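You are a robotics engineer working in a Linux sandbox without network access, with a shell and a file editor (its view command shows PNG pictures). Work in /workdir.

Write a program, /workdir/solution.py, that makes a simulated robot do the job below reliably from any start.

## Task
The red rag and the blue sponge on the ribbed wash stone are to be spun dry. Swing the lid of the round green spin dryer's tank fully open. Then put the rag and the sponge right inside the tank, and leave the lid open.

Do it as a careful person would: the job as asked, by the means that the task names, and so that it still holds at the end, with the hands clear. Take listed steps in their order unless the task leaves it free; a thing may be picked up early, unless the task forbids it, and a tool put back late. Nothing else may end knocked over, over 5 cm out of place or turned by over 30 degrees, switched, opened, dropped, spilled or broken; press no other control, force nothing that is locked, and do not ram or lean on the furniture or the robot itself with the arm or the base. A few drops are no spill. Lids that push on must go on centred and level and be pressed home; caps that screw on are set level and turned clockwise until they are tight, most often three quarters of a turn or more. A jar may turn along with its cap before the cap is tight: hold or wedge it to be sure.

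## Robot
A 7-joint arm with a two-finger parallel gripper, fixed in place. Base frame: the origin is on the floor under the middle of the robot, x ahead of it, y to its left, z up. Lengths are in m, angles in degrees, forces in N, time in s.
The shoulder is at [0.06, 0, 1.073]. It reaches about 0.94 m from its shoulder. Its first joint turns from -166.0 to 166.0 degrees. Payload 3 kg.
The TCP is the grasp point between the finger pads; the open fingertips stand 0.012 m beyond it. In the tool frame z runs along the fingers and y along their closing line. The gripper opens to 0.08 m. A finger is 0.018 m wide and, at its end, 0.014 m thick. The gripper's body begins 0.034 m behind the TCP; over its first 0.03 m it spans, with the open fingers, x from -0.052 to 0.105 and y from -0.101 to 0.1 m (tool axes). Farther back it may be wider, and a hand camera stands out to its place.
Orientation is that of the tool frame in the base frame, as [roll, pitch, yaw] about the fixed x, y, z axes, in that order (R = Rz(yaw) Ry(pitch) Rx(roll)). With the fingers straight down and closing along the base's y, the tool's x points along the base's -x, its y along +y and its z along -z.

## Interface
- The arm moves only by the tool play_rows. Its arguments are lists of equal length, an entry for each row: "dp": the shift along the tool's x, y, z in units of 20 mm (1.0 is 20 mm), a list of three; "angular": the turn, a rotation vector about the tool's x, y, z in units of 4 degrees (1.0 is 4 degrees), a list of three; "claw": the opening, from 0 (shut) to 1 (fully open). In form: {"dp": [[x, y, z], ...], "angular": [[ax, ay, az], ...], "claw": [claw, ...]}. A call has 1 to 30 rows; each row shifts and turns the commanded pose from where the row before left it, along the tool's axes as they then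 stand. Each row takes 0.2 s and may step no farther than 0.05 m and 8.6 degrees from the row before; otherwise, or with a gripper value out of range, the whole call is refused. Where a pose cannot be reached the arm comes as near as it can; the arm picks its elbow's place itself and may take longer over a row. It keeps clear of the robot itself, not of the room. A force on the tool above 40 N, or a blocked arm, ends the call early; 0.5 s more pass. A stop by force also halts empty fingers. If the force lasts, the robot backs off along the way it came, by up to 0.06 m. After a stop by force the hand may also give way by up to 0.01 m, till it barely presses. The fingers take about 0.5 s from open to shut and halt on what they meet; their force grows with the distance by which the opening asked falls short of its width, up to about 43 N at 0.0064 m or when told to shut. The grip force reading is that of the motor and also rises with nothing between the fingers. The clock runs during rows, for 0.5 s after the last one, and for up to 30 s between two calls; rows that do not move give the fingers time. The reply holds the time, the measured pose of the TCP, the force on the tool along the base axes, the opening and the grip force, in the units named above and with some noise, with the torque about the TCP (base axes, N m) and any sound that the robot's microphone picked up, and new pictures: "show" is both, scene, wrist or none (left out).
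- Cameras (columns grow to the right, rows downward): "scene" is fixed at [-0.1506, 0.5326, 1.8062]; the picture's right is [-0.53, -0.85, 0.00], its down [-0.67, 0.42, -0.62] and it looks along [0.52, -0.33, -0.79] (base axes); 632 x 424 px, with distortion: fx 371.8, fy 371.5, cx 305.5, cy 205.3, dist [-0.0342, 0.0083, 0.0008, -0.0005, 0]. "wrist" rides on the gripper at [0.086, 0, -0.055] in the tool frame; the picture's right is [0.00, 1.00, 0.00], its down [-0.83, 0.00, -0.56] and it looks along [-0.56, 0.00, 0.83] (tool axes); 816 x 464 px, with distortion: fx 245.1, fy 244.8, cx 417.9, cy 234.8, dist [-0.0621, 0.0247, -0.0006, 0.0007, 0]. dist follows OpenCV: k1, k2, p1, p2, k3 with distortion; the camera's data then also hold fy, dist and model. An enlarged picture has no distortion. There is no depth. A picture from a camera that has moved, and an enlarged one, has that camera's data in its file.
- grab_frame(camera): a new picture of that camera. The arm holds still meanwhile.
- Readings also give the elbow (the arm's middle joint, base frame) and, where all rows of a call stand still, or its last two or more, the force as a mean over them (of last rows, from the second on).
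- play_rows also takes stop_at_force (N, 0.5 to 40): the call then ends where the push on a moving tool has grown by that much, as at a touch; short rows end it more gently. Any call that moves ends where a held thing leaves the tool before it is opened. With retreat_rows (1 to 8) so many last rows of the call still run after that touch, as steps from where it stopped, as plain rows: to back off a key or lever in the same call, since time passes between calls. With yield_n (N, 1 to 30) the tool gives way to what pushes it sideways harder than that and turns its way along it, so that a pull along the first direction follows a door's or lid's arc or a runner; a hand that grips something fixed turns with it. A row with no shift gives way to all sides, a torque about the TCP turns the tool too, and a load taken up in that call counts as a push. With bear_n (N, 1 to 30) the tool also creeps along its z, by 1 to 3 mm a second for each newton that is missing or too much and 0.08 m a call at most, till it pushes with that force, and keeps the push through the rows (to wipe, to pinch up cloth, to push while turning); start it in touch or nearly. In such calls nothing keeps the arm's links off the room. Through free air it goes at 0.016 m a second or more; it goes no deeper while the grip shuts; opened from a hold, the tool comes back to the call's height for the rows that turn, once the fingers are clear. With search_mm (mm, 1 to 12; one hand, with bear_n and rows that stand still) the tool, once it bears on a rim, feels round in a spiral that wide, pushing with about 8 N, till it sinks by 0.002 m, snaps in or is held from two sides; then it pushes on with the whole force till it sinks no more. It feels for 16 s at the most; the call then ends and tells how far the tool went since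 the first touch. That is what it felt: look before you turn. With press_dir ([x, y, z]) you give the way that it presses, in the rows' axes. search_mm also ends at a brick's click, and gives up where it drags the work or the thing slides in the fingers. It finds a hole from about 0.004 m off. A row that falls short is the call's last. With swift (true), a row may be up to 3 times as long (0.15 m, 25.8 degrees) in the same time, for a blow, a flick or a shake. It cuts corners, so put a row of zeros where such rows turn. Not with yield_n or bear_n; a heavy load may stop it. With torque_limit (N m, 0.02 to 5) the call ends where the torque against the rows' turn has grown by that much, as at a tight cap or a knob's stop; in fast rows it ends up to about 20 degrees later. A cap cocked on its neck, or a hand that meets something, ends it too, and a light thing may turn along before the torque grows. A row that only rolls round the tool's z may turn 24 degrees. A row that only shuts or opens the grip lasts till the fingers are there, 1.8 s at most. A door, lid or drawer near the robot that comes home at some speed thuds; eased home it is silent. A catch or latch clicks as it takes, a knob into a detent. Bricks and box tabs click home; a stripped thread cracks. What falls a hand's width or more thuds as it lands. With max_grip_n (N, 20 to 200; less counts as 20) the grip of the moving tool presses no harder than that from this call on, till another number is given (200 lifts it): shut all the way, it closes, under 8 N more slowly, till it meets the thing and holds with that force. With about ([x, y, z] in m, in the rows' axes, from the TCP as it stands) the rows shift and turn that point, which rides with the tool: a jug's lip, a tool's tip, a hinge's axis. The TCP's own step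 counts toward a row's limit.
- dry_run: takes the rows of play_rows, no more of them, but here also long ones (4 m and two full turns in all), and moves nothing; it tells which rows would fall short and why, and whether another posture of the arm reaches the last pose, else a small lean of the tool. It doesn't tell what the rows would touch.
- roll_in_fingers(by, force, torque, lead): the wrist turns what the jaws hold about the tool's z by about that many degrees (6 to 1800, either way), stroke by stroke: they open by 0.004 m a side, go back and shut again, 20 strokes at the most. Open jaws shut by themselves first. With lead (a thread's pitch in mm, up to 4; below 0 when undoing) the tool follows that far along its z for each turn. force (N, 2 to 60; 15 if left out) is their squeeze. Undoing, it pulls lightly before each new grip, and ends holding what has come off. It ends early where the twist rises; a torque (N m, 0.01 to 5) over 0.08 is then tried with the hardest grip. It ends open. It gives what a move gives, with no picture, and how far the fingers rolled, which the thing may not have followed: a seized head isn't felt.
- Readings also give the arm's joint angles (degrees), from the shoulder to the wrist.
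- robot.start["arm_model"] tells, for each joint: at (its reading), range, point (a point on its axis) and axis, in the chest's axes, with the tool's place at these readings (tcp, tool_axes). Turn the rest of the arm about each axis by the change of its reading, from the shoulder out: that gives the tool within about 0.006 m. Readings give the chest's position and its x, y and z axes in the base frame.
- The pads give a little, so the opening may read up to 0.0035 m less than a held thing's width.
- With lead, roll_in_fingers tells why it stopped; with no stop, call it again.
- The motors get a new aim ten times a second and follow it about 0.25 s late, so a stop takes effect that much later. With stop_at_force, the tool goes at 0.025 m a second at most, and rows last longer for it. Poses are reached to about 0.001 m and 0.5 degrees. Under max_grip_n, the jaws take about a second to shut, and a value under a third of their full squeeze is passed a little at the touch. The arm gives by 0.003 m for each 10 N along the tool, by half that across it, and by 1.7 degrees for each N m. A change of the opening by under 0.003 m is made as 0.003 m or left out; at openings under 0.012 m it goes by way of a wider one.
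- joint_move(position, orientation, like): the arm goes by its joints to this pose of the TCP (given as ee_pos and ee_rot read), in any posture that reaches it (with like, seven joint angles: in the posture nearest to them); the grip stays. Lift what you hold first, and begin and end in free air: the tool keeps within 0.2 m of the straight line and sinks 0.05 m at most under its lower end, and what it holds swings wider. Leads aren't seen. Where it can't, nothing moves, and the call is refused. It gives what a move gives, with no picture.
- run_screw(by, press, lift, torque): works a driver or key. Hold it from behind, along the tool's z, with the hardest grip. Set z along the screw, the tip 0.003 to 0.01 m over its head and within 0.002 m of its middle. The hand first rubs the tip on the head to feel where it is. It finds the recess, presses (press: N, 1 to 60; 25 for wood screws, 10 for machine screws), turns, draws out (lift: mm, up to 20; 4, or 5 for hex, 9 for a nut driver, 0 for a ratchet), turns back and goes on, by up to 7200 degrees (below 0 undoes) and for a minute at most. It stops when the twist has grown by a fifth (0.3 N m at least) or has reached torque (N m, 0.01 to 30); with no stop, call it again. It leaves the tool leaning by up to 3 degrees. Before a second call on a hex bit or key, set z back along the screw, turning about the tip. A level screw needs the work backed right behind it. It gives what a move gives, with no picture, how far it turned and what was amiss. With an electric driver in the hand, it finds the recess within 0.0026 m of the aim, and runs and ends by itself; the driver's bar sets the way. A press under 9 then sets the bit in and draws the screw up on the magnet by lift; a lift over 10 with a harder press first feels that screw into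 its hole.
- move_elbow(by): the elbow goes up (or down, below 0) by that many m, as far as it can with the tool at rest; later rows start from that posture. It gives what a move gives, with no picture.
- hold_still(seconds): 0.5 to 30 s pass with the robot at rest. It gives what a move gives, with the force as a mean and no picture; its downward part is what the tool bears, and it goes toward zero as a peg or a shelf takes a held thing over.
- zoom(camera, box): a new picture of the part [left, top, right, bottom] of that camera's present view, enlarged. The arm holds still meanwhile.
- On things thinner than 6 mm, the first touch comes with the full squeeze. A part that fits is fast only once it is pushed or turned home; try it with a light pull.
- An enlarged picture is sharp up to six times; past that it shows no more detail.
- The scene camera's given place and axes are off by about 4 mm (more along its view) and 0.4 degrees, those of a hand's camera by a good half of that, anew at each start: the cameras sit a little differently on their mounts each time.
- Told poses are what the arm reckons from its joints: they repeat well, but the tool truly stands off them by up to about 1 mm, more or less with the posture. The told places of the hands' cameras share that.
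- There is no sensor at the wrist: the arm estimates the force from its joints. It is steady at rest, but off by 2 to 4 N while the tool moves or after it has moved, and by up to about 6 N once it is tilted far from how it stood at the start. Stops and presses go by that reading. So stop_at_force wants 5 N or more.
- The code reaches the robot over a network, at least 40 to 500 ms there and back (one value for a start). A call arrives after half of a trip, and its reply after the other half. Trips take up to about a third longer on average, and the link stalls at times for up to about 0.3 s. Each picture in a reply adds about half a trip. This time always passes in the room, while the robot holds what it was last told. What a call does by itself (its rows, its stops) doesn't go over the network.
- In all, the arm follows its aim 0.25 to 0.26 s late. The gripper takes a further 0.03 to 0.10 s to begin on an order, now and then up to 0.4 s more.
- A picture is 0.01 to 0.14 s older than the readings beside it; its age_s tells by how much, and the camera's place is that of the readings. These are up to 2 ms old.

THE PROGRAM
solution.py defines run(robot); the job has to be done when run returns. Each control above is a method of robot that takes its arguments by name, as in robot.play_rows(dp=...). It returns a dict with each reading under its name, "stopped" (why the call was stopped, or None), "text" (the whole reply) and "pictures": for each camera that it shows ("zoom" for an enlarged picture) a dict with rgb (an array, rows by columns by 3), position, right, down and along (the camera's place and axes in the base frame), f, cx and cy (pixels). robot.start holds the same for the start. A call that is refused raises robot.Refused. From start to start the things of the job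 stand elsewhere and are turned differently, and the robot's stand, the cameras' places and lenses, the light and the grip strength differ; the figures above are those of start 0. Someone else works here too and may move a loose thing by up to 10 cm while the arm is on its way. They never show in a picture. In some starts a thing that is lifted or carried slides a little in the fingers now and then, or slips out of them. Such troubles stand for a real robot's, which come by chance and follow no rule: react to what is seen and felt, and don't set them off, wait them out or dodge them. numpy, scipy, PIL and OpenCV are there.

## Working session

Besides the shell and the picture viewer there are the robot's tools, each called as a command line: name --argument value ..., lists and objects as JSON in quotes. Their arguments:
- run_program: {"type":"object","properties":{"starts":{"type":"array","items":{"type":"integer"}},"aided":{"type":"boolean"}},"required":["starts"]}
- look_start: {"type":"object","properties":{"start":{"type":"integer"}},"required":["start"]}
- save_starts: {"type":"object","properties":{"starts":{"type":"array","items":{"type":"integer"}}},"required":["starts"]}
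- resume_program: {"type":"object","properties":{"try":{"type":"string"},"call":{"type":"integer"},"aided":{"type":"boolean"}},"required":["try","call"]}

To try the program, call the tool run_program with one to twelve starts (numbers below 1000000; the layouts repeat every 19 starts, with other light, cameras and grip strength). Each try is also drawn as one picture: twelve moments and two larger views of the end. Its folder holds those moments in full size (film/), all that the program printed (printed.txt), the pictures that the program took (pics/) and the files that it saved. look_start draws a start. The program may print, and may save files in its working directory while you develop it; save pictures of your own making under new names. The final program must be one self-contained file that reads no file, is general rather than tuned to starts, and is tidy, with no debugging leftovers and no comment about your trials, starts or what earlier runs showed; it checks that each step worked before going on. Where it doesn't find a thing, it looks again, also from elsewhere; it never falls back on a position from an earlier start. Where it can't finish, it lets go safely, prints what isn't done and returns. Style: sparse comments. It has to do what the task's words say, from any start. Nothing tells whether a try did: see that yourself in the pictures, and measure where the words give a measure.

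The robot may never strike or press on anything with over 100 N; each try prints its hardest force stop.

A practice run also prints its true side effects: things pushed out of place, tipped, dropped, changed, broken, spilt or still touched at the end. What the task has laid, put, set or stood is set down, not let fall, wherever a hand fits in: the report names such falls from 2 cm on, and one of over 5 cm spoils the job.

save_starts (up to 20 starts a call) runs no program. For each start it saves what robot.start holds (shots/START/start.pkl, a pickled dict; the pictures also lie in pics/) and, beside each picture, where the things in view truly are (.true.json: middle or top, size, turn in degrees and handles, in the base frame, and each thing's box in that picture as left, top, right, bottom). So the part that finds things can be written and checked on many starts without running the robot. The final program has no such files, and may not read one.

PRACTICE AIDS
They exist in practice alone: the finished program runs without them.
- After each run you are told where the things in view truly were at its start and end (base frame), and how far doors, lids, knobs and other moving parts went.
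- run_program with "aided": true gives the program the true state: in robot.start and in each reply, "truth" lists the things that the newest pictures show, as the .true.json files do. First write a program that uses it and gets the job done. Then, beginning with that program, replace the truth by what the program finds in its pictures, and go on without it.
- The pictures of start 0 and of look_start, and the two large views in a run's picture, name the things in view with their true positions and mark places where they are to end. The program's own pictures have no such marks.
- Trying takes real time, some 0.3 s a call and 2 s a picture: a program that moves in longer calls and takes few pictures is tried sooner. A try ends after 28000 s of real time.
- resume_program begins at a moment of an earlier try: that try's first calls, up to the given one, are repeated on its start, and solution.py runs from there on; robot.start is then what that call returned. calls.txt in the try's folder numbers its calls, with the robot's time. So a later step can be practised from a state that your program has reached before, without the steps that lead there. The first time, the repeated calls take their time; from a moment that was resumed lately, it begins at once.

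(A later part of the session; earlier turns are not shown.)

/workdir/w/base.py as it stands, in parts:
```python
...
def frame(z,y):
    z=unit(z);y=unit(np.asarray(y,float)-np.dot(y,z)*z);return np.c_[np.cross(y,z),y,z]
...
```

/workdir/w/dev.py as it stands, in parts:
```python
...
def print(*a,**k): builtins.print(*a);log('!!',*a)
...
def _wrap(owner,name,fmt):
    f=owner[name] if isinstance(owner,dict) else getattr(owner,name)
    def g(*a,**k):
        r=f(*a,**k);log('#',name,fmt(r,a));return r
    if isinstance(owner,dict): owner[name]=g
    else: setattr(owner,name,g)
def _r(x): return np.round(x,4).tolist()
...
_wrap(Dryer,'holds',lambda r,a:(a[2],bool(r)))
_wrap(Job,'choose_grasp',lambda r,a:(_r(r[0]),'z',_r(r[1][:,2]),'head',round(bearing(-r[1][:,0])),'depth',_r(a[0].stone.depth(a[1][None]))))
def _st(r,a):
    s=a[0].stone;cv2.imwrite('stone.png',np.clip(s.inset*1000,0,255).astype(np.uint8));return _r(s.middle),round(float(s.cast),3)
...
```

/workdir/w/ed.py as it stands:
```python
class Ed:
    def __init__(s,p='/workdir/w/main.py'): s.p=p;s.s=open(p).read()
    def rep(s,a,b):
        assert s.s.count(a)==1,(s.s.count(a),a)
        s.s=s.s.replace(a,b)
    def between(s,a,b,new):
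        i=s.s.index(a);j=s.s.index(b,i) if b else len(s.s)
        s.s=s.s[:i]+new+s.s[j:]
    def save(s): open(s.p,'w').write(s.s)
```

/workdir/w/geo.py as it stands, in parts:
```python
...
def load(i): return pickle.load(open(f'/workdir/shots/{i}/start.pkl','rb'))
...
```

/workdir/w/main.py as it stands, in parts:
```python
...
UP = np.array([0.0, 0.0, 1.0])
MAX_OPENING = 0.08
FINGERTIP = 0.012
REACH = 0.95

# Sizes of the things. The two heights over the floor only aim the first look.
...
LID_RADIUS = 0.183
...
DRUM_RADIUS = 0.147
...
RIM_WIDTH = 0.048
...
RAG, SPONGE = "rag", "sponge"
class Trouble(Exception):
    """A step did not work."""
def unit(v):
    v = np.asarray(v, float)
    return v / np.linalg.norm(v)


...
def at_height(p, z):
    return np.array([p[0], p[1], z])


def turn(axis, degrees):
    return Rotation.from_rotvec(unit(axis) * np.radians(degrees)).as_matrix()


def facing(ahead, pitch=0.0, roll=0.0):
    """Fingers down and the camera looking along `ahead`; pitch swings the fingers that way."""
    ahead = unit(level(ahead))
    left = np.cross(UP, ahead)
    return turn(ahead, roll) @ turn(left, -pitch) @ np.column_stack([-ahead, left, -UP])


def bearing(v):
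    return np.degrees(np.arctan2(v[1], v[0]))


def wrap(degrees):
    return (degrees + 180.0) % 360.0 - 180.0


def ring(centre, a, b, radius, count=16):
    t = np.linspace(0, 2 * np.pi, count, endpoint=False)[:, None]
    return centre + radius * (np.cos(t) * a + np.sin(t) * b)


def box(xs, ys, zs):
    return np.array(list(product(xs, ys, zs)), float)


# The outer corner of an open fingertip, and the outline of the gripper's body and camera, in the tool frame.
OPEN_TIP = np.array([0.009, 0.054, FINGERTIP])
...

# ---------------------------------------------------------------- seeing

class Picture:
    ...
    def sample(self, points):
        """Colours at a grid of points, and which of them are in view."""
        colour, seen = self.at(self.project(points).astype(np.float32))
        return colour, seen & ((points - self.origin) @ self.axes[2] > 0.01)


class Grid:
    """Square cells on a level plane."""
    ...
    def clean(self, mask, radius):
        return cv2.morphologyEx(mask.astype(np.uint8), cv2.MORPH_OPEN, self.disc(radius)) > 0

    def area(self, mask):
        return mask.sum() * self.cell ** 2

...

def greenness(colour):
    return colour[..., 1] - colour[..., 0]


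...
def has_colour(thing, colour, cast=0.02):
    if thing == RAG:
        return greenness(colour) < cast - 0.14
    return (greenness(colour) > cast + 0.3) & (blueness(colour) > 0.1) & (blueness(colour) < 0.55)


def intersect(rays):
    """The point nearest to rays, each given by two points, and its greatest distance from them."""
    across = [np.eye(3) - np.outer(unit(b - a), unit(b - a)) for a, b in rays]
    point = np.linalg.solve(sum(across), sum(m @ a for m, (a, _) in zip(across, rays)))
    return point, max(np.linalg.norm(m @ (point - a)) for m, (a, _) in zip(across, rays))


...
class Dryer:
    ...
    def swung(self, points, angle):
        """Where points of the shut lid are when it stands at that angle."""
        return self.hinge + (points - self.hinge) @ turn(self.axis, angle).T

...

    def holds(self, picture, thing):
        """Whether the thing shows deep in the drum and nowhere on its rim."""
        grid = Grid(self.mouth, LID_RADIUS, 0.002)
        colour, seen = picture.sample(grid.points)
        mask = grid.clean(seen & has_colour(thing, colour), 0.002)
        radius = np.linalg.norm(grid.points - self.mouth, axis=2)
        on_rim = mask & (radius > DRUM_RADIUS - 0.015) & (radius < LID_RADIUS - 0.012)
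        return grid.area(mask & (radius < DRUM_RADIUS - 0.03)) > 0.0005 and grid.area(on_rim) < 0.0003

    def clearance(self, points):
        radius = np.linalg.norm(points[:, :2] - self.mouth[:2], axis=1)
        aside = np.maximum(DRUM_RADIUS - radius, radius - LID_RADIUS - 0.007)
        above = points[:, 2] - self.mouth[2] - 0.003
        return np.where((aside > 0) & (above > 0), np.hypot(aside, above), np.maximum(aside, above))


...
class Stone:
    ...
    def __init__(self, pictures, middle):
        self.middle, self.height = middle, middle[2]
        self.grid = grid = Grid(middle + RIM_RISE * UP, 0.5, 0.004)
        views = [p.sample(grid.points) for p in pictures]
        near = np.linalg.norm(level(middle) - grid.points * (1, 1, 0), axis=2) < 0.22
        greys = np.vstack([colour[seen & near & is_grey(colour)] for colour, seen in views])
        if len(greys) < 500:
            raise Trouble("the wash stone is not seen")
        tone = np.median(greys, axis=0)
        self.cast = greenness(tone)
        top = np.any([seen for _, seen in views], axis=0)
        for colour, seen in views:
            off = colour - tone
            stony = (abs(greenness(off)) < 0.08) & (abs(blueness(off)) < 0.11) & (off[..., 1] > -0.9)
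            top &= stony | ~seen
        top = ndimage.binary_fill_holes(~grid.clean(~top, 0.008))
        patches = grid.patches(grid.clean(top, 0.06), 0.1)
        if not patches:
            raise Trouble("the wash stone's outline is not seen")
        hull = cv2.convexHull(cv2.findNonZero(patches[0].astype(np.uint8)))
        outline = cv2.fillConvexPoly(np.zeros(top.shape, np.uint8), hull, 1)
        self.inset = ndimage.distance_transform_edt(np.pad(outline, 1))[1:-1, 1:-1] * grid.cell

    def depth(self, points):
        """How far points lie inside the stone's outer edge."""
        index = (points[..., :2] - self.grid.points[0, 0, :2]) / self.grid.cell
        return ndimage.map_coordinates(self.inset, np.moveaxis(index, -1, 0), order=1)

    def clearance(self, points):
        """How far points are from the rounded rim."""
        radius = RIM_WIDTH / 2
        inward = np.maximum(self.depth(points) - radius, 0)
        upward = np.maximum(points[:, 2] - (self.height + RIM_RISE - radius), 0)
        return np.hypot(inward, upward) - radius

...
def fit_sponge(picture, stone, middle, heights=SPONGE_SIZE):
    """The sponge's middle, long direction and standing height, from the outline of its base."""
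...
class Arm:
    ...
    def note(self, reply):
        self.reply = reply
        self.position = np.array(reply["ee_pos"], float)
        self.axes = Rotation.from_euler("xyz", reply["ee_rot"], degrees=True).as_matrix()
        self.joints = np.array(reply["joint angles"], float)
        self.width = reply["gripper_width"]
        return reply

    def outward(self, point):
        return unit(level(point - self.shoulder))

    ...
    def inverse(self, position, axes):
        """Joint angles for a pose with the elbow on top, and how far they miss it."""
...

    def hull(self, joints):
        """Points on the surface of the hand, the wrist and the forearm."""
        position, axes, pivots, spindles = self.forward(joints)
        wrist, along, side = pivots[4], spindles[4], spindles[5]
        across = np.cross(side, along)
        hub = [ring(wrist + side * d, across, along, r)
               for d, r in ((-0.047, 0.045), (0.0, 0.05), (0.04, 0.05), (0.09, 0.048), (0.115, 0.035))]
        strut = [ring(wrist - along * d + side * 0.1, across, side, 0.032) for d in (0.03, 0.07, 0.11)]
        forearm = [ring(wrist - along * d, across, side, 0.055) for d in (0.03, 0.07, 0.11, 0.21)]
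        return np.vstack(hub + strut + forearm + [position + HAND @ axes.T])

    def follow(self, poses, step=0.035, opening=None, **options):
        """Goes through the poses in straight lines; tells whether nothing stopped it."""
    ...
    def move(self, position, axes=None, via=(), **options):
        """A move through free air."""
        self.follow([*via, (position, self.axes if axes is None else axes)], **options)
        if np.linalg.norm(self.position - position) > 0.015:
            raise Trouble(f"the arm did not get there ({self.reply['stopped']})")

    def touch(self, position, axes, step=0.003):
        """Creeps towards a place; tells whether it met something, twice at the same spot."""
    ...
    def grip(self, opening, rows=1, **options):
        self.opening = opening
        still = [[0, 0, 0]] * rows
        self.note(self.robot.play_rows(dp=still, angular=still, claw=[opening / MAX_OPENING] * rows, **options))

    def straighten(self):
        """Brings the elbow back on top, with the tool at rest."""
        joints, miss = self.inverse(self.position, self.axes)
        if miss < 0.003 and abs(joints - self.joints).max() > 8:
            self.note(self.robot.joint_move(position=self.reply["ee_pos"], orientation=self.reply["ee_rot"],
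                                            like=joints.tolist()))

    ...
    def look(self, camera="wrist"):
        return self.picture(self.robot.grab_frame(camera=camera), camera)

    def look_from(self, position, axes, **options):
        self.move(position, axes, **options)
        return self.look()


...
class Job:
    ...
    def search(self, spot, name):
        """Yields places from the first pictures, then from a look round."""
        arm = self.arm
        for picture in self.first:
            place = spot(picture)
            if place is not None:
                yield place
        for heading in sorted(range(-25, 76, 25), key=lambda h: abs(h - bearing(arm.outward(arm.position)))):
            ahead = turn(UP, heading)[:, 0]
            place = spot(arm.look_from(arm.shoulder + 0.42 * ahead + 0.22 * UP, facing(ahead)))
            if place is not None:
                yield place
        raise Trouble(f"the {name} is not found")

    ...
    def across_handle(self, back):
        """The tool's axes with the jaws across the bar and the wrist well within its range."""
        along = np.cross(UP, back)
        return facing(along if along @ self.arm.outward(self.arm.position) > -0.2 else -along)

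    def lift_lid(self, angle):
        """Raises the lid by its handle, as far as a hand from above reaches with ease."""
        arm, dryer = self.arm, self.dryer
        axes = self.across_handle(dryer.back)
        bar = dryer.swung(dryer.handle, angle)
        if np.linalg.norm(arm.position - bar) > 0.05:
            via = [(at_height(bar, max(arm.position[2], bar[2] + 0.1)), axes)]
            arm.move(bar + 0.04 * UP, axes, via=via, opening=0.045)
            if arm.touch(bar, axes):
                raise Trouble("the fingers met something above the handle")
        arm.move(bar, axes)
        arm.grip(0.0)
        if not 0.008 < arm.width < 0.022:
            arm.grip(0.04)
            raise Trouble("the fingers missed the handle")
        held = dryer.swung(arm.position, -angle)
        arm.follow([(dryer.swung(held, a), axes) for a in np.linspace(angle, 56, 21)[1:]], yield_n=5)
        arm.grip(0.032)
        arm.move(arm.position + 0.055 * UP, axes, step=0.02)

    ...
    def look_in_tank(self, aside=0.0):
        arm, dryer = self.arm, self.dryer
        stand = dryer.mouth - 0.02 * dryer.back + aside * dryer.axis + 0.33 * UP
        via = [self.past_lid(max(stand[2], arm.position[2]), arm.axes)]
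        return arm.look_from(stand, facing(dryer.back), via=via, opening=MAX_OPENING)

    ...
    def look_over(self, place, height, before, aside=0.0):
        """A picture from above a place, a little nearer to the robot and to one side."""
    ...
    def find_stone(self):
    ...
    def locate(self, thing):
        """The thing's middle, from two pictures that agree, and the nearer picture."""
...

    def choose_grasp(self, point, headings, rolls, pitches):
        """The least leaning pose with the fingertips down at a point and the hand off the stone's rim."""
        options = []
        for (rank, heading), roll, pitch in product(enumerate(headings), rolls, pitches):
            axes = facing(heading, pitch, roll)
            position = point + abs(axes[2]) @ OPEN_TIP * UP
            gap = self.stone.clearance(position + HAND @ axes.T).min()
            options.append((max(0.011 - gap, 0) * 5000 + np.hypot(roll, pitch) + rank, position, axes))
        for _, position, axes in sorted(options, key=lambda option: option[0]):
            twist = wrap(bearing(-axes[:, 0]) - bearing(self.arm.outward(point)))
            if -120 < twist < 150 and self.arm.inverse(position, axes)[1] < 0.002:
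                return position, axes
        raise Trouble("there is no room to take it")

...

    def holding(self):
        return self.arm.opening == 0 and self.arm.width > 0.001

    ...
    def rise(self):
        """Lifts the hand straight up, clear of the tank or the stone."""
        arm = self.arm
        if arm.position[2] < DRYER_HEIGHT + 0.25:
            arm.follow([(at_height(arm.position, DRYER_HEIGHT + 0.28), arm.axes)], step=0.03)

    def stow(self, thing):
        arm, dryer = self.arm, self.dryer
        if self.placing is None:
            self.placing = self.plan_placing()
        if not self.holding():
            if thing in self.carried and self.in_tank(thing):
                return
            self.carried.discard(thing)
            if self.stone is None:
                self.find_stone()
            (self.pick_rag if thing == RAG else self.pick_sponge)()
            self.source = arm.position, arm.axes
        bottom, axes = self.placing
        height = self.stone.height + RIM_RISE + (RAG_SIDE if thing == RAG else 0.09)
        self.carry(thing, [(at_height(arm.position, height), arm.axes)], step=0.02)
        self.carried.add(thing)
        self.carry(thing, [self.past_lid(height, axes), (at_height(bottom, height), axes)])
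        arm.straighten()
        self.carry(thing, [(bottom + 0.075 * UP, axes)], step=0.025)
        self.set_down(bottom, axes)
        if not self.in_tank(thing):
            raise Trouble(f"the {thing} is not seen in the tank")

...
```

```bash
cd /workdir/w && python3 - <<'E'
from ed import Ed
e=Ed()
e.between("# The outer corner of an open fingertip","# ---------------------------------------------------------------- seeing",'''# The outline of the gripper's body and of its camera, in the tool frame.
HAND = np.vstack([box((-0.035, 0.035), np.linspace(-0.103, 0.103, 9), (-0.034, -0.1)),
                  box((0.07, 0.095, 0.12), (-0.03, 0.03), (-0.034, -0.1))])


def fingertips(opening):
    return box((-0.009, 0.009), (-opening / 2 - 0.014, opening / 2 + 0.014), (FINGERTIP,))


''')
e.between('    def holds(self, picture, thing):','    def clearance(self, points):\n        radius = np.linalg.norm(points[:, :2] - self.mouth','''    def shown(self, picture, thing, inner, outer):
        """Points of the tank's mouth, between two radii, where the thing shows; None if too few."""
        grid = Grid(self.mouth, LID_RADIUS, 0.002)
        colour, seen = picture.sample(grid.points)
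        radius = np.linalg.norm(grid.points - self.mouth, axis=2)
        mask = grid.clean(seen & has_colour(thing, colour), 0.002) & (radius >= inner) & (radius < outer)
        patches = grid.patches(mask, 0.0003)
        return grid.points[patches[0]] if patches else None

    def on_rim(self, picture, thing):
        """The place where the thing lies on the tank's rim, or None."""
        points = self.shown(picture, thing, DRUM_RADIUS - 0.015, LID_RADIUS - 0.012)
        if points is None:
            return None
        return self.mouth + unit(points.mean(0) - self.mouth) * (DRUM_RADIUS + LID_RADIUS) / 2

    def holds(self, picture, thing):
        deep = self.shown(picture, thing, 0.0, DRUM_RADIUS - 0.03)
        return deep is not None and self.on_rim(picture, thing) is None

''')
e.between('    def choose_grasp(','    def holding(self)','''    def approach(self, point, opening, headings, rolls, pitches):
        """The least leaning pose with the fingertips down at a point, and its gap to the stone's rim."""
        tips = fingertips(opening)
        outline = np.vstack([HAND, tips])
        options = []
        for (rank, heading), roll, pitch in product(enumerate(headings), rolls, pitches):
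            axes = facing(heading, pitch, roll)
            position = point - (tips @ axes[2]).min() * UP
            gap = self.stone.clearance(position + outline @ axes.T).min()
            options.append((max(0.011 - gap, 0) * 5000 + np.hypot(roll, pitch) + rank, position, axes, gap))
        for _, position, axes, gap in sorted(options, key=lambda option: option[0]):
            if self.arm.reaches(position, axes):
                return position, axes, gap
        raise Trouble("the place is out of reach")

    def pinch(self, position, axes):
        """Presses the open fingertips on cloth and shuts them."""
        arm = self.arm
        if not arm.touch(position - 0.025 * UP, axes):
            raise Trouble("nothing is felt under the rag")
        arm.grip(PINCH, rows=2, bear_n=6)
        arm.grip(0.0, rows=2, bear_n=6, max_grip_n=200)

    def pick_rag(self):
        arm, stone = self.arm, self.stone
        middle, picture = self.locate(RAG)
        grid = Grid(middle, 0.25, 0.002)
        patch, sponge = stone.patch(picture, RAG, grid), stone.patch(picture, SPONGE, grid)
        if patch is None:
            raise Trouble("the rag is not where it was seen")
        if sponge is not None and grid.area(sponge & convex(patch)) > grid.area(sponge) / 2:
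            raise Trouble("the sponge lies on the rag")
        inside = ndimage.distance_transform_edt(patch) * grid.cell
        roomy = np.minimum(stone.depth(grid.points), RIM_WIDTH + 0.14)
        merit = np.minimum(inside, 0.04) * 3 + roomy / 2 - np.linalg.norm(grid.points - middle, axis=2) / 4
        best = np.unravel_index(np.where(patch, merit, -1).argmax(), merit.shape)
        point = grid.points[best]
        headings = [turn(UP, a) @ self.dryer.back for a in (0, -30, 30, -60, 60, -90, 90, 120, 150)]
        position, axes, _ = self.approach(at_height(point, stone.height), PINCH, headings, (0,), (0, -12, -24))
        above = at_height(point, max(point[2], stone.height) + 0.05)
        picture = arm.look_from(above, axes, via=[(above + 0.08 * UP, axes)], opening=PINCH)
        colour, seen = picture.sample(Grid(point, min(0.6 * inside[best], 0.045), 0.003).points)
        if has_colour(RAG, colour, stone.cast)[seen].mean() < 0.85:
            raise Trouble("the rag has moved")
        self.pinch(position, axes)

    def pick_rag_from_rim(self, point):
        arm, dryer = self.arm, self.dryer
        position = point + FINGERTIP * UP
        for heading in (dryer.mouth - point, point - dryer.mouth):
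            axes = facing(heading)
            if arm.reaches(position, axes) and ((position + HAND @ axes.T - dryer.hinge) @ dryer.back).max() < -0.03:
                arm.move(position + 0.04 * UP, axes, via=[(position + 0.25 * UP, axes)], opening=PINCH)
                self.pinch(position, axes)
                return
        raise Trouble("there is no room to take the rag from the rim")

    def slide_sponge(self, top):
        """Draws the sponge away from the stone's rim with the shut fingertips on its top."""
        arm, stone = self.arm, self.stone
        ways = ring(np.zeros(3), *np.eye(3)[:2], 1.0, 24)
        away = ways[stone.depth(top + 0.08 * ways).argmax()]
        headings = [turn(UP, a) @ -away for a in (0, -45, 45, -90, 90, 180)]
        position, axes, _ = self.approach(top, 0.0, headings, (0, -10, 10, -20, 20), (0, 10, -10, 20, -20))
        arm.move(position + 0.025 * UP, axes, via=[(position + 0.14 * UP, axes)], opening=0.0)
        if arm.touch(position - 0.025 * UP, axes):
            arm.follow([(arm.position + 0.08 * away, axes)], step=0.01)
        arm.move(arm.position + 0.1 * UP, axes)

    def pick_sponge(self):
        arm, stone = self.arm, self.stone
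        middle, picture = self.locate(SPONGE)
        middle, along, height = fit_sponge(picture, stone, middle)
        tips = middle + (height / 2 - min(height, 0.04)) * UP
        position, axes, gap = self.approach(tips, MAX_OPENING, (along, -along),
                                            (0, -5, 5, -9, 9, -14, 14, -20, 20), (0, -8, 8, -16, 16, -24))
        if gap < 0.006:
            self.slide_sponge(middle + height / 2 * UP)
            raise Trouble("the sponge lay too near the rim")
        above = position - 0.065 * axes[:, 2]
        picture = arm.look_from(above, axes, via=[(above + 0.06 * UP, axes)], opening=MAX_OPENING)
        again, direction, _ = fit_sponge(picture, stone, middle, (height,))
        if np.linalg.norm(again - middle) > 0.018 or abs(direction @ along) < np.cos(np.radians(10)):
            raise Trouble("the sponge has moved")
        position = position + (again - middle) - along * ((again - middle) @ along) / 2
        arm.move(position - 0.042 * axes[:, 2], axes)
        if arm.touch(position + 0.009 * axes[:, 2], axes):
            if arm.position[2] > position[2] + 0.011:
                raise Trouble("the hand met something above the sponge")
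            arm.move(arm.position - 0.003 * axes[:, 2], axes)
        arm.grip(0.0, max_grip_n=20)

    def pick(self, thing):
        if self.stone is None:
            self.find_stone()
        if thing == RAG and thing in self.carried:
            point = self.dryer.on_rim(self.look_in_tank(), RAG)
            if point is not None:
                self.pick_rag_from_rim(point)
                return
        (self.pick_rag if thing == RAG else self.pick_sponge)()
        self.source = self.arm.position, self.arm.axes

''')
e.rep('''        arm, dryer = self.arm, self.dryer
        if self.placing is None:''','''        arm = self.arm
        if self.placing is None:''')
e.rep('''            self.carried.discard(thing)
            if self.stone is None:
                self.find_stone()
            (self.pick_rag if thing == RAG else self.pick_sponge)()
            self.source = arm.position, arm.axes
''','''            self.pick(thing)
''')
e.rep('''    def hull(self, joints):''','''    def reaches(self, position, axes):
        """Whether the pose is reached without winding the wrist the wrong way round."""
        twist = wrap(bearing(-axes[:, 0]) - bearing(self.outward(position)))
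        return -120 < twist < 150 and self.inverse(position, axes)[1] < 0.002

    def hull(self, joints):''')
e.rep('''REACH = 0.95
''','''PINCH = 0.064
REACH = 0.95
''')
e.rep('''        hull = cv2.convexHull(cv2.findNonZero(patches[0].astype(np.uint8)))
        outline = cv2.fillConvexPoly(np.zeros(top.shape, np.uint8), hull, 1)
        self.inset = ndimage.distance_transform_edt(np.pad(outline, 1))[1:-1, 1:-1] * grid.cell''','''        self.inset = ndimage.distance_transform_edt(np.pad(convex(patches[0]), 1))[1:-1, 1:-1] * grid.cell''')
e.rep('''def greenness(colour):''','''def convex(mask):
    hull = cv2.convexHull(cv2.findNonZero(mask.astype(np.uint8)))
    return cv2.fillConvexPoly(np.zeros(mask.shape, np.uint8), hull, 1) > 0


def greenness(colour):''')
e.save()
d=Ed('/workdir/w/dev.py')
d.between("_wrap(Job,'choose_grasp'","def _st(","""_wrap(Job,'approach',lambda r,a:(_r(r[0]),'z',_r(r[1][:,2]),'head',round(bearing(-r[1][:,0])),'gap',_r(r[2]),'depth',_r(a[0].stone.depth(a[1][None]))))
""")
d.save()
E
cat > hooks.py <<'E'

# ---- practice hooks: put things in awkward places once, then let the program recover
STARTS=%STARTS%
U=unit([1,1,0]);V=unit([-1,1,0])
SCEN=%SCEN%
_carry=Job.carry
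_run=run
TODO={}
def run(robot):
    p=np.array(robot.start['ee_pos']);k=int(np.argmin(np.linalg.norm(np.array(STARTS)-p,axis=1)))
    TODO.update(SCEN.get(k,{}));print('scenario',k,TODO);_run(robot)
def carry(self,thing,poses,step=0.03):
    _carry(self,thing,poses,step)
    if thing in TODO and (len(poses)==1):
        u,v,z,yaw,roll=TODO.pop(thing);a=self.arm;c=self.dryer.top
        if thing==RAG and 'first' in TODO: pass
        t=at_height(c+u*U+v*V,z);A=turn(UP,yaw)@a.axes if thing==RAG else facing(turn(UP,yaw)@-V,*roll)
        a.follow([(at_height(t,max(z,a.position[2])),A)]);a.follow([(t+.02*UP,A)],step=.02);a.follow([(t,A)],stop_at_force=6)
        a.grip(.075,rows=4);a.follow([(a.position+.1*UP,A)]);a.grip(0.0,rows=2);a.look()
        self.carried.add(thing)
        raise Trouble('HOOK let the %s go'%thing)
Job.carry=carry
_lift=Job.lift_lid
def lift(self,angle):
    if TODO.get('lid'):
        stop=TODO['lid'].pop(0);f=Arm.follow
        def g(s,poses,*a,**k):
            if 'yield_n' in k: poses=poses[:max(1,int((stop-angle)/(56-angle)*20))]
            return f(s,poses,*a,**k)
        Arm.follow=g
        try: return _lift(self,angle)
        finally: Arm.follow=f
    return _lift(self,angle)
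Job.lift_lid=lift
E
cat > hk.py <<'E'
import sys;from geo import *
def build(scen):
    S=[load(i)['ee_pos'] for i in range(19)]
    h=open('/workdir/w/hooks.py').read().replace('%STARTS%',repr([list(map(float,s)) for s in S])).replace('%SCEN%',repr(scen))
    open('/workdir/solution.py','w').write(open('/workdir/w/main.py').read()+open('/workdir/w/dev.py').read()+h)
E
python3 - <<'E'
from hk import *
print(np.array([load(i)['ee_pos'] for i in (5,24,6,25)]))
build({0:{'rag':(0.0,0.6,1.1,0,0),'sponge':(-0.1,0.55,0.95,0,(0,0)),'lid':[3,14,40]},
       1:{'rag':(-0.04,0.17,1.1,0,0),'sponge':(-0.205,0.56,0.845,0,(0,-25))},
       2:{'rag':(-0.04,0.41,1.1,0,0),'sponge':(-0.19,0.48,0.87,0,(0,-25)),'lid':[8]},
       3:{'rag':(-0.14,0.52,1.05,0,0),'sponge':(-0.05,0.6,0.93,40,(0,-50)),'lid':[22,46]}})
E
cd .. && python3 -c "import solution"; rm -f log.txt
```

```text
[[ 0.183   0.3829  1.3758]
 [ 0.2039  0.4334  1.3157]
 [ 0.407  -0.1056  1.3663]
 [ 0.2418  0.2939  1.3434]]
```

run_program --starts '[0,1,2,3]'

```text
start 0: the program ran to its end; ended at 331 s after 175 calls; force stops 0; side effects: none; picture: runs/012_start0/film.png
truly, at the start (base frame, m): spin dryer lid middle [0.684, 0.09, 0.713], turned to -0.0 degrees (shut 0.0, open 92.0); sponge middle [0.212, 0.353, 0.825]; red rag middle [0.269, 0.554, 0.81], its own corners [[0.282, 0.379, 0.809], [0.439, 0.559, 0.811], [0.258, 0.72, 0.81], [0.101, 0.54, 0.812]], 100% lying open
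truly, at the end (base frame, m): spin dryer lid middle [0.818, 0.224, 0.894], turned to 92.0 degrees (shut 0.0, open 92.0); sponge middle [0.686, 0.09, 0.495]; spin dryer drum top [0.686, 0.092, 0.462], turned -45.0 degrees; red rag middle [0.684, 0.107, 0.471], its own corners [[0.606, 0.115, 0.465], [0.685, 0.024, 0.465], [0.682, 0.081, 0.466], [0.642, 0.087, 0.474]], 26% lying open; spin dryer dial middle [0.52, -0.046, 0.63], turned to -0.0 degrees (shut 0.0, open 90.0)
truly, parts that move: spin dryer lid turns from 0 (shut) to 92 (open) degrees: -0 at the start, -0 to 92 on the way, 92 at the end; water heater gas valve turns from 0 (shut) to 90 (open) degrees: -0 at the start, -0 to -0 on the way, -0 at the end; spin dryer dial turns from 0 (shut) to 90 (open) degrees: -0 at the start, -0 to -0 on the way, -0 at the end
scenario 0 {'rag': (0.0, 0.6, 1.1, 0, 0), 'sponge': (-0.1, 0.55, 0.95, 0, (0, 0)), 'lid': [3, 14, 40]}
That did not work: the lid is not up yet
That did not work: the lid is not up yet
That did not work: the fingers missed the handle
That did not work: the lid is not up yet
That did not work: HOOK let the rag go
That did not work: HOOK let the sponge go
Done.

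start 1: the program ran to its end; ended at 203 s after 118 calls; force stops 0; side effects: stone rag on the floor; picture: runs/012_start1/film.png
truly, at the start (base frame, m): spin dryer lid middle [0.684, 0.09, 0.713], turned to -0.0 degrees (shut 0.0, open 92.0); sponge middle [0.212, 0.353, 0.825]; red rag middle [0.268, 0.554, 0.81], its own corners [[0.282, 0.38, 0.809], [0.438, 0.559, 0.811], [0.258, 0.72, 0.81], [0.101, 0.54, 0.812]], 100% lying open
truly, at the end (base frame, m): spin dryer lid middle [0.818, 0.224, 0.894], turned to 92.0 degrees (shut 0.0, open 92.0); sponge middle [0.142, 0.335, 0.825]; spin dryer drum top [0.686, 0.092, 0.462], turned -45.0 degrees; red rag middle [0.514, 0.234, 0.009], its own corners [[0.43, 0.108, 0.001], [0.504, 0.189, 0.029], [0.575, 0.359, 0.001], [0.536, 0.282, 0.006]], 45% lying open
truly, parts that move: spin dryer lid turns from 0 (shut) to 92 (open) degrees: -0 at the start, -0 to 92 on the way, 92 at the end; water heater gas valve turns from 0 (shut) to 90 (open) degrees: -0 at the start, -0 to -0 on the way, -0 at the end; spin dryer dial turns from 0 (shut) to 90 (open) degrees: -0 at the start, -0 to -0 on the way, -0 at the end
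scenario 1 {'rag': (-0.04, 0.17, 1.1, 0, 0), 'sponge': (-0.205, 0.56, 0.845, 0, (0, -25))}
That did not work: HOOK let the rag go
That did not work: HOOK let the sponge go
That did not work: the rag is not seen on the stone
That did not work: the sponge lay too near the rim
That did not work: the arm did not get there (None)
That did not work: the arm did not get there (None)
That did not work: the arm did not get there (None)
That did not work: the arm did not get there (None)
That did not work: the arm did not get there (None)
That did not work: the arm did not get there (None)
That did not work: the arm did not get there (None)
That did not work: the arm did not get there (None)
That did not work: the arm did not get there (None)
That did not work: the arm did not get there (None)
That did not work: the arm did not get there (None)
That did not work: the arm did not get there (None)
Not done: the rag is not in the tank; the sponge is not in the tank; the lid is not seen to be fully open

start 2: the program ran to its end; ended at 503 s after 274 calls; force stops 0; side effects: none; picture: runs/012_start2/film.png
truly, at the start (base frame, m): spin dryer lid middle [0.72, 0.055, 0.713], turned to -0.0 degrees (shut 0.0, open 92.0); sponge middle [0.247, 0.318, 0.825]; red rag middle [0.304, 0.519, 0.81], its own corners [[0.317, 0.344, 0.809], [0.474, 0.524, 0.811], [0.293, 0.685, 0.81], [0.137, 0.505, 0.812]], 100% lying open
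truly, at the end (base frame, m): spin dryer lid middle [0.853, 0.189, 0.894], turned to 92.0 degrees (shut 0.0, open 92.0); sponge middle [0.182, 0.289, 0.825]; spin dryer drum top [0.721, 0.057, 0.462], turned -45.0 degrees; red rag middle [0.722, 0.05, 0.474], its own corners [[0.78, -0.036, 0.461], [0.747, 0.092, 0.461], [0.804, 0.042, 0.461], [0.713, 0.038, 0.461]], 26% lying open; spin dryer dial middle [0.555, -0.082, 0.63], turned to -0.0 degrees (shut 0.0, open 90.0)
truly, parts that move: spin dryer lid turns from 0 (shut) to 92 (open) degrees: -0 at the start, -0 to 92 on the way, 92 at the end; water heater gas valve turns from 0 (shut) to 90 (open) degrees: -0 at the start, -0 to -0 on the way, -0 at the end; spin dryer dial turns from 0 (shut) to 90 (open) degrees: -0 at the start, -0 to -0 on the way, -0 at the end
scenario 2 {'rag': (-0.04, 0.41, 1.1, 0, 0), 'sponge': (-0.19, 0.48, 0.87, 0, (0, -25)), 'lid': [8]}
That did not work: the lid is not up yet
That did not work: HOOK let the rag go
That did not work: HOOK let the sponge go
That did not work: the sponge lay too near the rim
That did not work: the sponge lay too near the rim
That did not work: the sponge lay too near the rim
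That did not work: the sponge lay too near the rim
That did not work: the sponge has moved
That did not work: the sponge has moved
That did not work: the sponge has moved
That did not work: the sponge has moved
That did not work: the sponge has moved
That did not work: the sponge has moved
That did not work: the sponge has moved
Not done: the sponge is not in the tank

start 3: the program ran to its end; ended at 294 s after 206 calls; force stops 0; side effects: none; picture: runs/012_start3/film.png
truly, at the start (base frame, m): spin dryer lid middle [0.72, 0.126, 0.713], turned to -0.0 degrees (shut 0.0, open 92.0); sponge middle [0.247, 0.389, 0.825]; red rag middle [0.304, 0.589, 0.81], its own corners [[0.317, 0.415, 0.809], [0.474, 0.595, 0.811], [0.293, 0.755, 0.81], [0.137, 0.576, 0.812]], 100% lying open
truly, at the end (base frame, m): spin dryer lid middle [0.853, 0.259, 0.894], turned to 92.0 degrees (shut 0.0, open 92.0); sponge middle [0.684, 0.055, 0.476]; spin dryer drum top [0.721, 0.127, 0.462], turned -45.0 degrees; red rag middle [0.699, 0.08, 0.485], its own corners [[0.671, -0.01, 0.462], [0.788, 0.115, 0.461], [0.708, 0.09, 0.466], [0.635, 0.036, 0.461]], 33% lying open
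truly, parts that move: spin dryer lid turns from 0 (shut) to 92 (open) degrees: -0 at the start, -0 to 92 on the way, 92 at the end; water heater gas valve turns from 0 (shut) to 90 (open) degrees: -0 at the start, -0 to -0 on the way, -0 at the end; spin dryer dial turns from 0 (shut) to 90 (open) degrees: -0 at the start, -0 to -0 on the way, -0 at the end
scenario 3 {'rag': (-0.14, 0.52, 1.05, 0, 0), 'sponge': (-0.05, 0.6, 0.93, 40, (0, -50)), 'lid': [22, 46]}
That did not work: the lid is not up yet
That did not work: the lid is not up yet
That did not work: HOOK let the rag go
That did not work: the sponge is not seen on the stone
That did not work: the sponge is not seen on the stone
That did not work: the sponge is not seen on the stone
That did not work: the sponge is not seen on the stone
That did not work: the sponge is not seen on the stone
That did not work: the sponge is not seen on the stone
That did not work: the sponge is not seen on the stone
That did not work: the sponge is not seen on the stone
That did not work: the sponge is not seen on the stone
That did not work: the sponge is not seen on the stone
That did not work: the sponge is not seen on the stone
That did not work: the sponge is not seen on the stone
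Not done: the sponge is not in the tank
```

```bash
cd /workdir && f() { cut -c1-175 | sed -E 's/ +/ /g'; }; echo S1; grep -n -A22 "rag is not seen on the stone" runs/012_start1/log.txt | tail -17 | f; echo S2; grep -E "fit_sponge|approach|!!|slide" runs/012_start2/log.txt | sed -E 's/ q\[[^]]*\]//' | sed -n 7,30p | f;  grep -E "fit_sponge|approach|!!" runs/012_start2/log.txt | sed -n 20,28p | f; echo S0; grep -B9 "missed the handle" runs/012_start0/log.txt | sed -E 's/ q\[[^]]*\]//'| f; grep lid_angle runs/012_*/log.txt | awk '{printf "%s ",$3}'
```

```text
S1
94-159.9 straighten<look_over p[0.308, 0.306, 1.229] r[-180, 0, -111] F[1.2, -1.7, 0.8] w0.0799 g0.1 q[52, -30, -1, 125, 0, 85, -17] 
95-163.0 look_over<locate p[0.071, 0.322, 1.009] r[-179, 0, -103] F[1.5, -0.6, 0.3] w0.0799 g0.1 q[69, -39, 20, 163, 15, 56, -1] 
96-164.4 straighten<look_over p[0.071, 0.321, 1.009] r[-179, 0, -103] F[1.9, -0.3, 0.2] w0.0799 g0.1 q[86, -37, 2, 163, 1, 54, 10] 
97-# intersect ([0.1414, 0.3341, 0.8291], 0.0007)
98-# fit_sponge ([0.1409, 0.3349, 0.8254], -43.0, 0.031)
99-# approach ([0.1409, 0.3349, 0.8302], 'z', [-0.1067, -0.1144, -0.9877], 'head', -43, 'gap', -0.0093, 'depth', [0.0942])
100-# approach ([0.1409, 0.3349, 0.8529], 'z', [0.0, 0.0, -1.0], 'head', -135, 'gap', 0.0208, 'depth', [0.0942])
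101-170.8 slide_sponge<pick_sponge p[0.141, 0.335, 0.878] r[-180, 0, 45] F[0.3, -0.6, -0.4] w0.0007 g0.1 q[116, -14, -45, 165, -23, 27, -132] 
102-174.1 touch<slide_sponge p[0.141, 0.337, 0.85] r[-180, 0, 45] F[-1.1, -0.5, 4.5] w0.0007 g0.1 q[121, -6, -49, 166, -15, 19, -138] in row 13: the force on the tool ch
103-175.6 touch<slide_sponge p[0.141, 0.336, 0.847] r[-180, 0, 45] F[0.2, -1.8, 6.9] w0.0007 g0.0 q[122, -6, -49, 166, -13, 18, -139] in row 4: the force on the tool cha
104-177.2 touch<slide_sponge p[0.141, 0.337, 0.844] r[180, 0, 45] F[-1.5, -1.6, 10.3] w0.0007 g0.1 q[122, -4, -49, 166, -12, 18, -140] in row 4: the force on the tool ch
105-178.7 touch<slide_sponge p[0.142, 0.337, 0.842] r[-180, 0, 45] F[-0.6, -0.3, 9.7] w0.0004 g0.0 q[123, -4, -49, 166, -11, 17, -142] in row 4: the force on the tool ch
106-180.1 touch<slide_sponge p[0.141, 0.337, 0.842] r[180, 0, 45] F[1.8, -1.5, 9.4] w0.0004 g0.1 q[123, -4, -49, 166, -10, 17, -141] in row 4: the force on the tool chan
107-182.6 slide_sponge<pick_sponge p[0.198, 0.391, 0.839] r[180, 0, 45] F[-0.3, -0.9, -1.2] w0.0007 g0.0 q[118, 9, -44, 153, 18, 22, -167] 
108-183.9 slide_sponge<pick_sponge p[0.198, 0.391, 0.939] r[-180, 0, 45] F[1.7, -2.0, -0.2] w0.0007 g0.1 q[119, -15, -50, 152, -19, 39, -141] 
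109-!! That did not work: the sponge lay too near the rim
110-185.2 rise p[0.198, 0.391, 0.999] r[-180, 0, 45] F[-2.5, -0.6, -0.8] w0.0007 g0.0 q[115, -24, -44, 148, -21, 51, -138] 
S2
# fit_sponge ([0.2435, 0.3177, 0.8271], -45.0, 0.031)
!! That did not work: HOOK let the sponge go
# approach ([0.3457, 0.3663, 0.8236], 'z', [0.0, 0.0, -1.0], 'head', -45, 'gap', 0.0279, 'depth', [0.1131])
# fit_sponge ([0.2348, 0.2509, 0.8271], -39.8, 0.031)
# approach ([0.2348, 0.2509, 0.8363], 'z', [-0.1549, -0.1858, -0.9703], 'head', -40, 'gap', -0.0021, 'depth', [0.1011])
# approach ([0.2348, 0.2509, 0.8568], 'z', [-0.1228, -0.1228, -0.9848], 'head', -45, 'gap', 0.0226, 'depth', [0.1011])
224.7 slide_sponge<pick_sponge p[0.234, 0.251, 0.881] r[-170, 0, 135] F[0.5, -0.4, 1.4] w0.0000 g22.6 
228.1 touch<slide_sponge p[0.236, 0.252, 0.85] r[-170, 0, 135] F[2.1, -0.6, 4.1] w0.0000 g21.9 in row 14: the force on the tool changed by as much as
229.7 touch<slide_sponge p[0.236, 0.251, 0.847] r[-170, 0, 135] F[1.3, -0.6, 6.4] w0.0000 g22.3 in row 5: the force on the tool changed by as much as 
231.4 touch<slide_sponge p[0.236, 0.252, 0.844] r[-170, 0, 135] F[0.1, -3.0, 7.4] w0.0000 g21.5 in row 5: the force on the tool changed by as much as 
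232.8 touch<slide_sponge p[0.236, 0.251, 0.843] r[-170, 0, 135] F[-0.7, -2.2, 8.9] w0.0000 g22.1 in row 4: the force on the tool changed by as much as 
235.2 slide_sponge<pick_sponge p[0.235, 0.331, 0.842] r[-169, 0, 135] F[2.1, -2.4, 4.9] w0.0000 g21.7 
236.5 slide_sponge<pick_sponge p[0.234, 0.329, 0.94] r[-170, 0, 135] F[0.0, -0.2, -1.1] w0.0000 g21.8 
!! That did not work: the sponge lay too near the rim
# fit_sponge ([0.2317, 0.2484, 0.8271], -43.5, 0.031)
# approach ([0.2317, 0.2484, 0.8319], 'z', [-0.1077, -0.1134, -0.9877], 'head', -44, 'gap', -0.006, 'depth', [0.097])
# approach ([0.2317, 0.2484, 0.8568], 'z', [-0.1228, -0.1228, -0.9848], 'head', -45, 'gap', 0.0222, 'depth', [0.097])
257.8 slide_sponge<pick_sponge p[0.232, 0.248, 0.882] r[-170, 0, 135] F[0.3, -1.3, -0.8] w0.0000 g19.7 
261.2 touch<slide_sponge p[0.232, 0.249, 0.851] r[-170, 0, 135] F[0.5, -1.3, 2.6] w0.0000 g19.0 in row 13: the force on the tool changed by as much as
262.6 touch<slide_sponge p[0.232, 0.249, 0.849] r[-170, 0, 135] F[-0.3, -2.0, 6.1] w0.0000 g19.6 in row 4: the force on the tool changed by as much as 
264.2 touch<slide_sponge p[0.232, 0.249, 0.845] r[-170, 0, 135] F[-0.6, -1.6, 6.4] w0.0000 g19.2 in row 5: the force on the tool changed by as much as 
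265.7 touch<slide_sponge p[0.232, 0.249, 0.843] r[-170, 0, 135] F[-0.7, -2.3, 8.0] w0.0000 g18.8 in row 4: the force on the tool changed by as much as 
268.2 slide_sponge<pick_sponge p[0.232, 0.328, 0.843] r[-170, 0, 135] F[-0.1, -3.5, 5.6] w0.0000 g19.2 
269.6 slide_sponge<pick_sponge p[0.231, 0.327, 0.941] r[-170, 0, 135] F[1.6, -1.1, -2.0] w0.0000 g20.3 
# approach ([0.2121, 0.2608, 0.8568], 'z', [-0.1504, -0.0868, -0.9848], 'head', -60, 'gap', 0.0206, 'depth', [0.0947])
!! That did not work: the sponge lay too near the rim
# fit_sponge ([0.2001, 0.2743, 0.8271], 69.1, 0.031)
# approach ([0.2001, 0.2743, 0.8308], 'z', [-0.2192, -0.3517, -0.9101], 'head', 71, 'gap', 0.0021, 'depth', [0.0958])
# approach ([0.2001, 0.2743, 0.8568], 'z', [0.0449, -0.1677, -0.9848], 'head', -165, 'gap', 0.0218, 'depth', [0.0958])
!! That did not work: the sponge lay too near the rim
# fit_sponge ([0.171, 0.2768, 0.8571], -51.3, 0.091)
# approach ([0.171, 0.2768, 0.8923], 'z', [-0.2671, -0.2137, -0.9397], 'head', -51, 'gap', 0.0179, 'depth', [0.077])
# fit_sponge ([0.1732, 0.3101, 0.8571], 36.3, 0.091)
S0
# lid_angle 11.0
!! That did not work: the lid is not up yet
 57.1 measure_lid<open_lid p[0.579, -0.009, 1.032] r[180, 43, -135] F[0.1, 0.0, -3.3] w0.0800 g0.0 
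# lid_angle 11.0
 61.9 g<lift_lid p[0.594, 0.006, 0.857] r[-180, 0, 135] F[1.8, 1.1, -0.5] w0.0451 g0.1 
 65.4 g<touch p[0.595, 0.008, 0.816] r[-180, 0, 135] F[0.0, 0.2, -1.1] w0.0451 g0.0 
 66.3 g<lift_lid p[0.596, 0.006, 0.818] r[180, 0, 135] F[-0.7, -0.3, -1.4] w0.0451 g0.0 
 67.3 grip<lift_lid p[0.596, 0.007, 0.816] r[180, 0, 135] F[0.8, 1.6, -5.4] w0.0000 g30.5 
 68.8 grip<lift_lid p[0.596, 0.007, 0.816] r[180, 0, 135] F[-1.1, -0.8, -1.3] w0.0400 g0.1 
!! That did not work: the fingers missed the handle
2.0 2.0 11.0 11.0 12.0 22.0 23.0 54.0 96.0 55.0 93.0 6.0 6.0 53.0 92.0 19.0 18.0 44.0 44.0 54.0 94.0 
```

```bash
cd /workdir/w && python3 - <<'E'
from ed import Ed
e=Ed()
e.rep('''    def forward(self, joints):''','''    def twist(self, position, axes):
        """The hand's heading from straight outward, counted the way that the last joint winds."""
        return wrap(bearing(-axes[:, 0]) - bearing(self.outward(position)) - 45) + 45

    def forward(self, joints):''')
e.rep('''        heading = bearing(self.outward(position))
        seed = np.array([heading, 25, 0, 100, 0, 55, wrap(heading - bearing(-axes[:, 0]) + 45) - 45])
''','''        seed = np.array([bearing(self.outward(position)), 25, 0, 100, 0, 55, -self.twist(position, axes)])
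''')
e.between('''        """Whether the pose is reached without''','    def hull(','''        return -120 < self.twist(position, axes) < 175 and self.inverse(position, axes)[1] < 0.002

''')
e.between('''            spin = Rotation.from_matrix(axes.T @ target_axes).as_rotvec()''','''            position, axes = target, target_axes''','''            swing = (self.twist(target, target_axes) - self.twist(position, axes)
                     + wrap(bearing(self.outward(target)) - bearing(self.outward(position))))
            lean = Rotation.from_matrix(axes.T @ turn(UP, -swing) @ target_axes).as_rotvec()
            degrees = abs(swing) + np.degrees(np.linalg.norm(lean))
            count = int(max(np.linalg.norm(target - position) / step, degrees / 8)) + 1
            frames = [turn(UP, swing * part) @ axes @ Rotation.from_rotvec(lean * part).as_matrix()
                      for part in np.linspace(0, 1, count + 1)]
            for now, then in zip(frames, frames[1:]):
                shifts.append((now.T @ (target - position) / count / 0.02).tolist())
                turns.append((np.degrees(Rotation.from_matrix(now.T @ then).as_rotvec()) / 4).tolist())
''')
e.between('    def lift_lid(self, angle):','    def measure_lid','''    def take_handle(self, angle, axes):
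        """Grips the bar and returns the lid's angle at which it was found."""
        arm, dryer = self.arm, self.dryer
        bar = dryer.swung(dryer.handle, angle)
        if np.linalg.norm(arm.position - bar) > 0.05:
            via = [(at_height(bar, max(arm.position[2], bar[2] + 0.1)), axes)]
            arm.move(bar + 0.04 * UP, axes, via=via, opening=0.04)
            if arm.touch(bar, axes):
                raise Trouble("the fingers met something above the handle")
        for guess in (angle, angle + 1.5, angle - 1.5):
            arm.move(dryer.swung(dryer.handle, guess) + 0.001 * UP, axes)
            arm.grip(0.0)
            if 0.008 < arm.width < 0.022:
                return guess
            arm.grip(0.04)
        raise Trouble("the fingers missed the handle")

    def lift_lid(self, angle):
        """Raises the lid by its handle, as far as a hand from above reaches with ease."""
        arm, dryer = self.arm, self.dryer
        axes = self.across_handle(dryer.back)
        angle = self.take_handle(angle, axes)
        held = dryer.swung(arm.position, -angle)
        arm.follow([(dryer.swung(held, a), axes) for a in np.linspace(angle, 56, 21)[1:]], yield_n=5)
        arm.grip(0.032)
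        arm.move(arm.position + 0.055 * UP, axes, step=0.02)

''')
e.between('    def locate(self, thing):','    def pinch(self','''    def locate(self, thing):
        """The thing's middle, from two pictures that agree, and the nearer picture."""
        stone = self.stone
        for aside in islice(self.asides, 3):
            far = self.look_over(stone.middle, 0.42, 0.13, aside)
            sight = stone.sight(far, thing)
            if sight is None:
                continue
            over = sight + (stone.middle - sight) / 3
            near = self.look_over(over, 0.26 if thing == RAG else 0.2, -0.05, -aside / 4)
            again = stone.sight(near, thing)
            if again is not None:
                point, miss = intersect([(far.origin, sight), (near.origin, again)])
                if miss < 0.008 and -0.02 < point[2] - stone.height < 0.11:
                    return point, near
        self.astray.add(thing)
        raise Trouble(f"the {thing} is not seen on the stone")

    def approach(self, point, opening, headings, rolls, pitches):
        """The least leaning pose with the fingertips down at a point, and its gap to the stone's rim."""
        tips = fingertips(opening)
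        options = []
        for (rank, heading), roll, pitch in product(enumerate(headings), rolls, pitches):
            axes = facing(heading, pitch, roll)
            position = point - (tips @ axes[2]).min() * UP
            gap = self.stone.clearance(position + HAND @ axes.T).min()
            options.append((max(0.011 - gap, 0) * 5000 + np.hypot(roll, pitch) + rank, position, axes, gap))
        for _, position, axes, gap in sorted(options, key=lambda option: option[0]):
            if self.arm.reaches(position, axes):
                return position, axes, min(gap, self.stone.clearance(position + tips @ axes.T).min())
        raise Trouble("the place is out of reach")

''')
e.between('    def slide_sponge(self','    def pick_sponge','''    def slide_sponge(self, middle, along, height):
        """Hooks the shut fingertips behind the sponge and draws it away from the stone's rim."""
        arm, stone = self.arm, self.stone
        across = np.cross(UP, along)
        away = across if np.diff(stone.depth(middle + np.outer((-0.05, 0.05), across))) > 0 else -across
        behind = middle - np.outer(np.arange(0.02, 0.05, 0.002), away)
        point = behind[max(np.sum(stone.depth(behind) > RIM_WIDTH + 0.008) - 1, 0)]
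        position, axes, _ = self.approach(at_height(point, stone.height + 0.01), 0.0, (-away, away),
                                          (0, -10, 10, -20, 20), (0, 10, -10, 18, -18, 26, -26))
        above = position + (height + 0.015) * UP
        arm.move(above, axes, via=[(above + 0.1 * UP, axes)], opening=0.0)
        arm.touch(position, axes)
        arm.follow([(arm.position + 0.065 * away, axes)], step=0.01)
        arm.move(arm.position + 0.1 * UP, axes)

''')
e.rep('self.slide_sponge(middle + height / 2 * UP)','self.slide_sponge(middle, along, height)')
e.rep('(0, -5, 5, -9, 9, -14, 14, -20, 20), (0, -8, 8','(0, -5, 5, -9, 9, -14, 14), (0, -8, 8')
e.rep('''        self.carried = set()
''','''        self.astray = set()
        self.asides = cycle((-0.12, 0.12, -0.06, 0.06))
''')
e.s=e.s.replace('self.carried','self.astray')
e.rep('from itertools import product','from itertools import cycle, islice, product')
e.rep('''        error = np.hypot(length - expected[0], width - expected[1])
''','''        error = np.linalg.norm([length - expected[0], width - expected[1], (base - stone.height) / 2,
                                base + height / 2 - middle[2]])
''')
e.rep('''            print("That did not work:", trouble)
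            self.rise()
            return False''','''            print("That did not work:", trouble)
        self.rise()
        self.arm.straighten()
        return False''')
e.rep('''        if miss < 0.003 and abs(joints - self.joints).max() > 8:
            self.note(self.robot.joint_move(position=self.reply["ee_pos"], orientation=self.reply["ee_rot"],
                                            like=joints.tolist()))''','''        if miss < 0.003 and abs(joints - self.joints).max() > 8:
            with suppress(self.robot.Refused):
                self.note(self.robot.joint_move(position=self.reply["ee_pos"], orientation=self.reply["ee_rot"],
                                                like=joints.tolist()))''')
e.rep('from itertools import','from contextlib import suppress\nfrom itertools import')
e.save()
E
sed -i 's/self.carried/self.astray/' hooks.py
python3 - <<'E'
from hk import *
build({0:{'rag':(-0.04,0.135,0.95,0,0),'sponge':(-0.2,0.6,0.845,0,(15,-25)),'lid':[14]},
       1:{'sponge':(-0.205,0.56,0.845,0,(0,-25))},
       2:{'rag':(-0.04,0.39,1.05,0,0),'sponge':(-0.19,0.48,0.87,0,(0,-25))},
       3:{'rag':(-0.12,0.56,1.05,0,0),'sponge':(-0.05,0.6,0.93,40,(0,-50))}})
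E
cd .. && python3 -c "import solution"; rm -f log.txt
```

```text
(no output)
```

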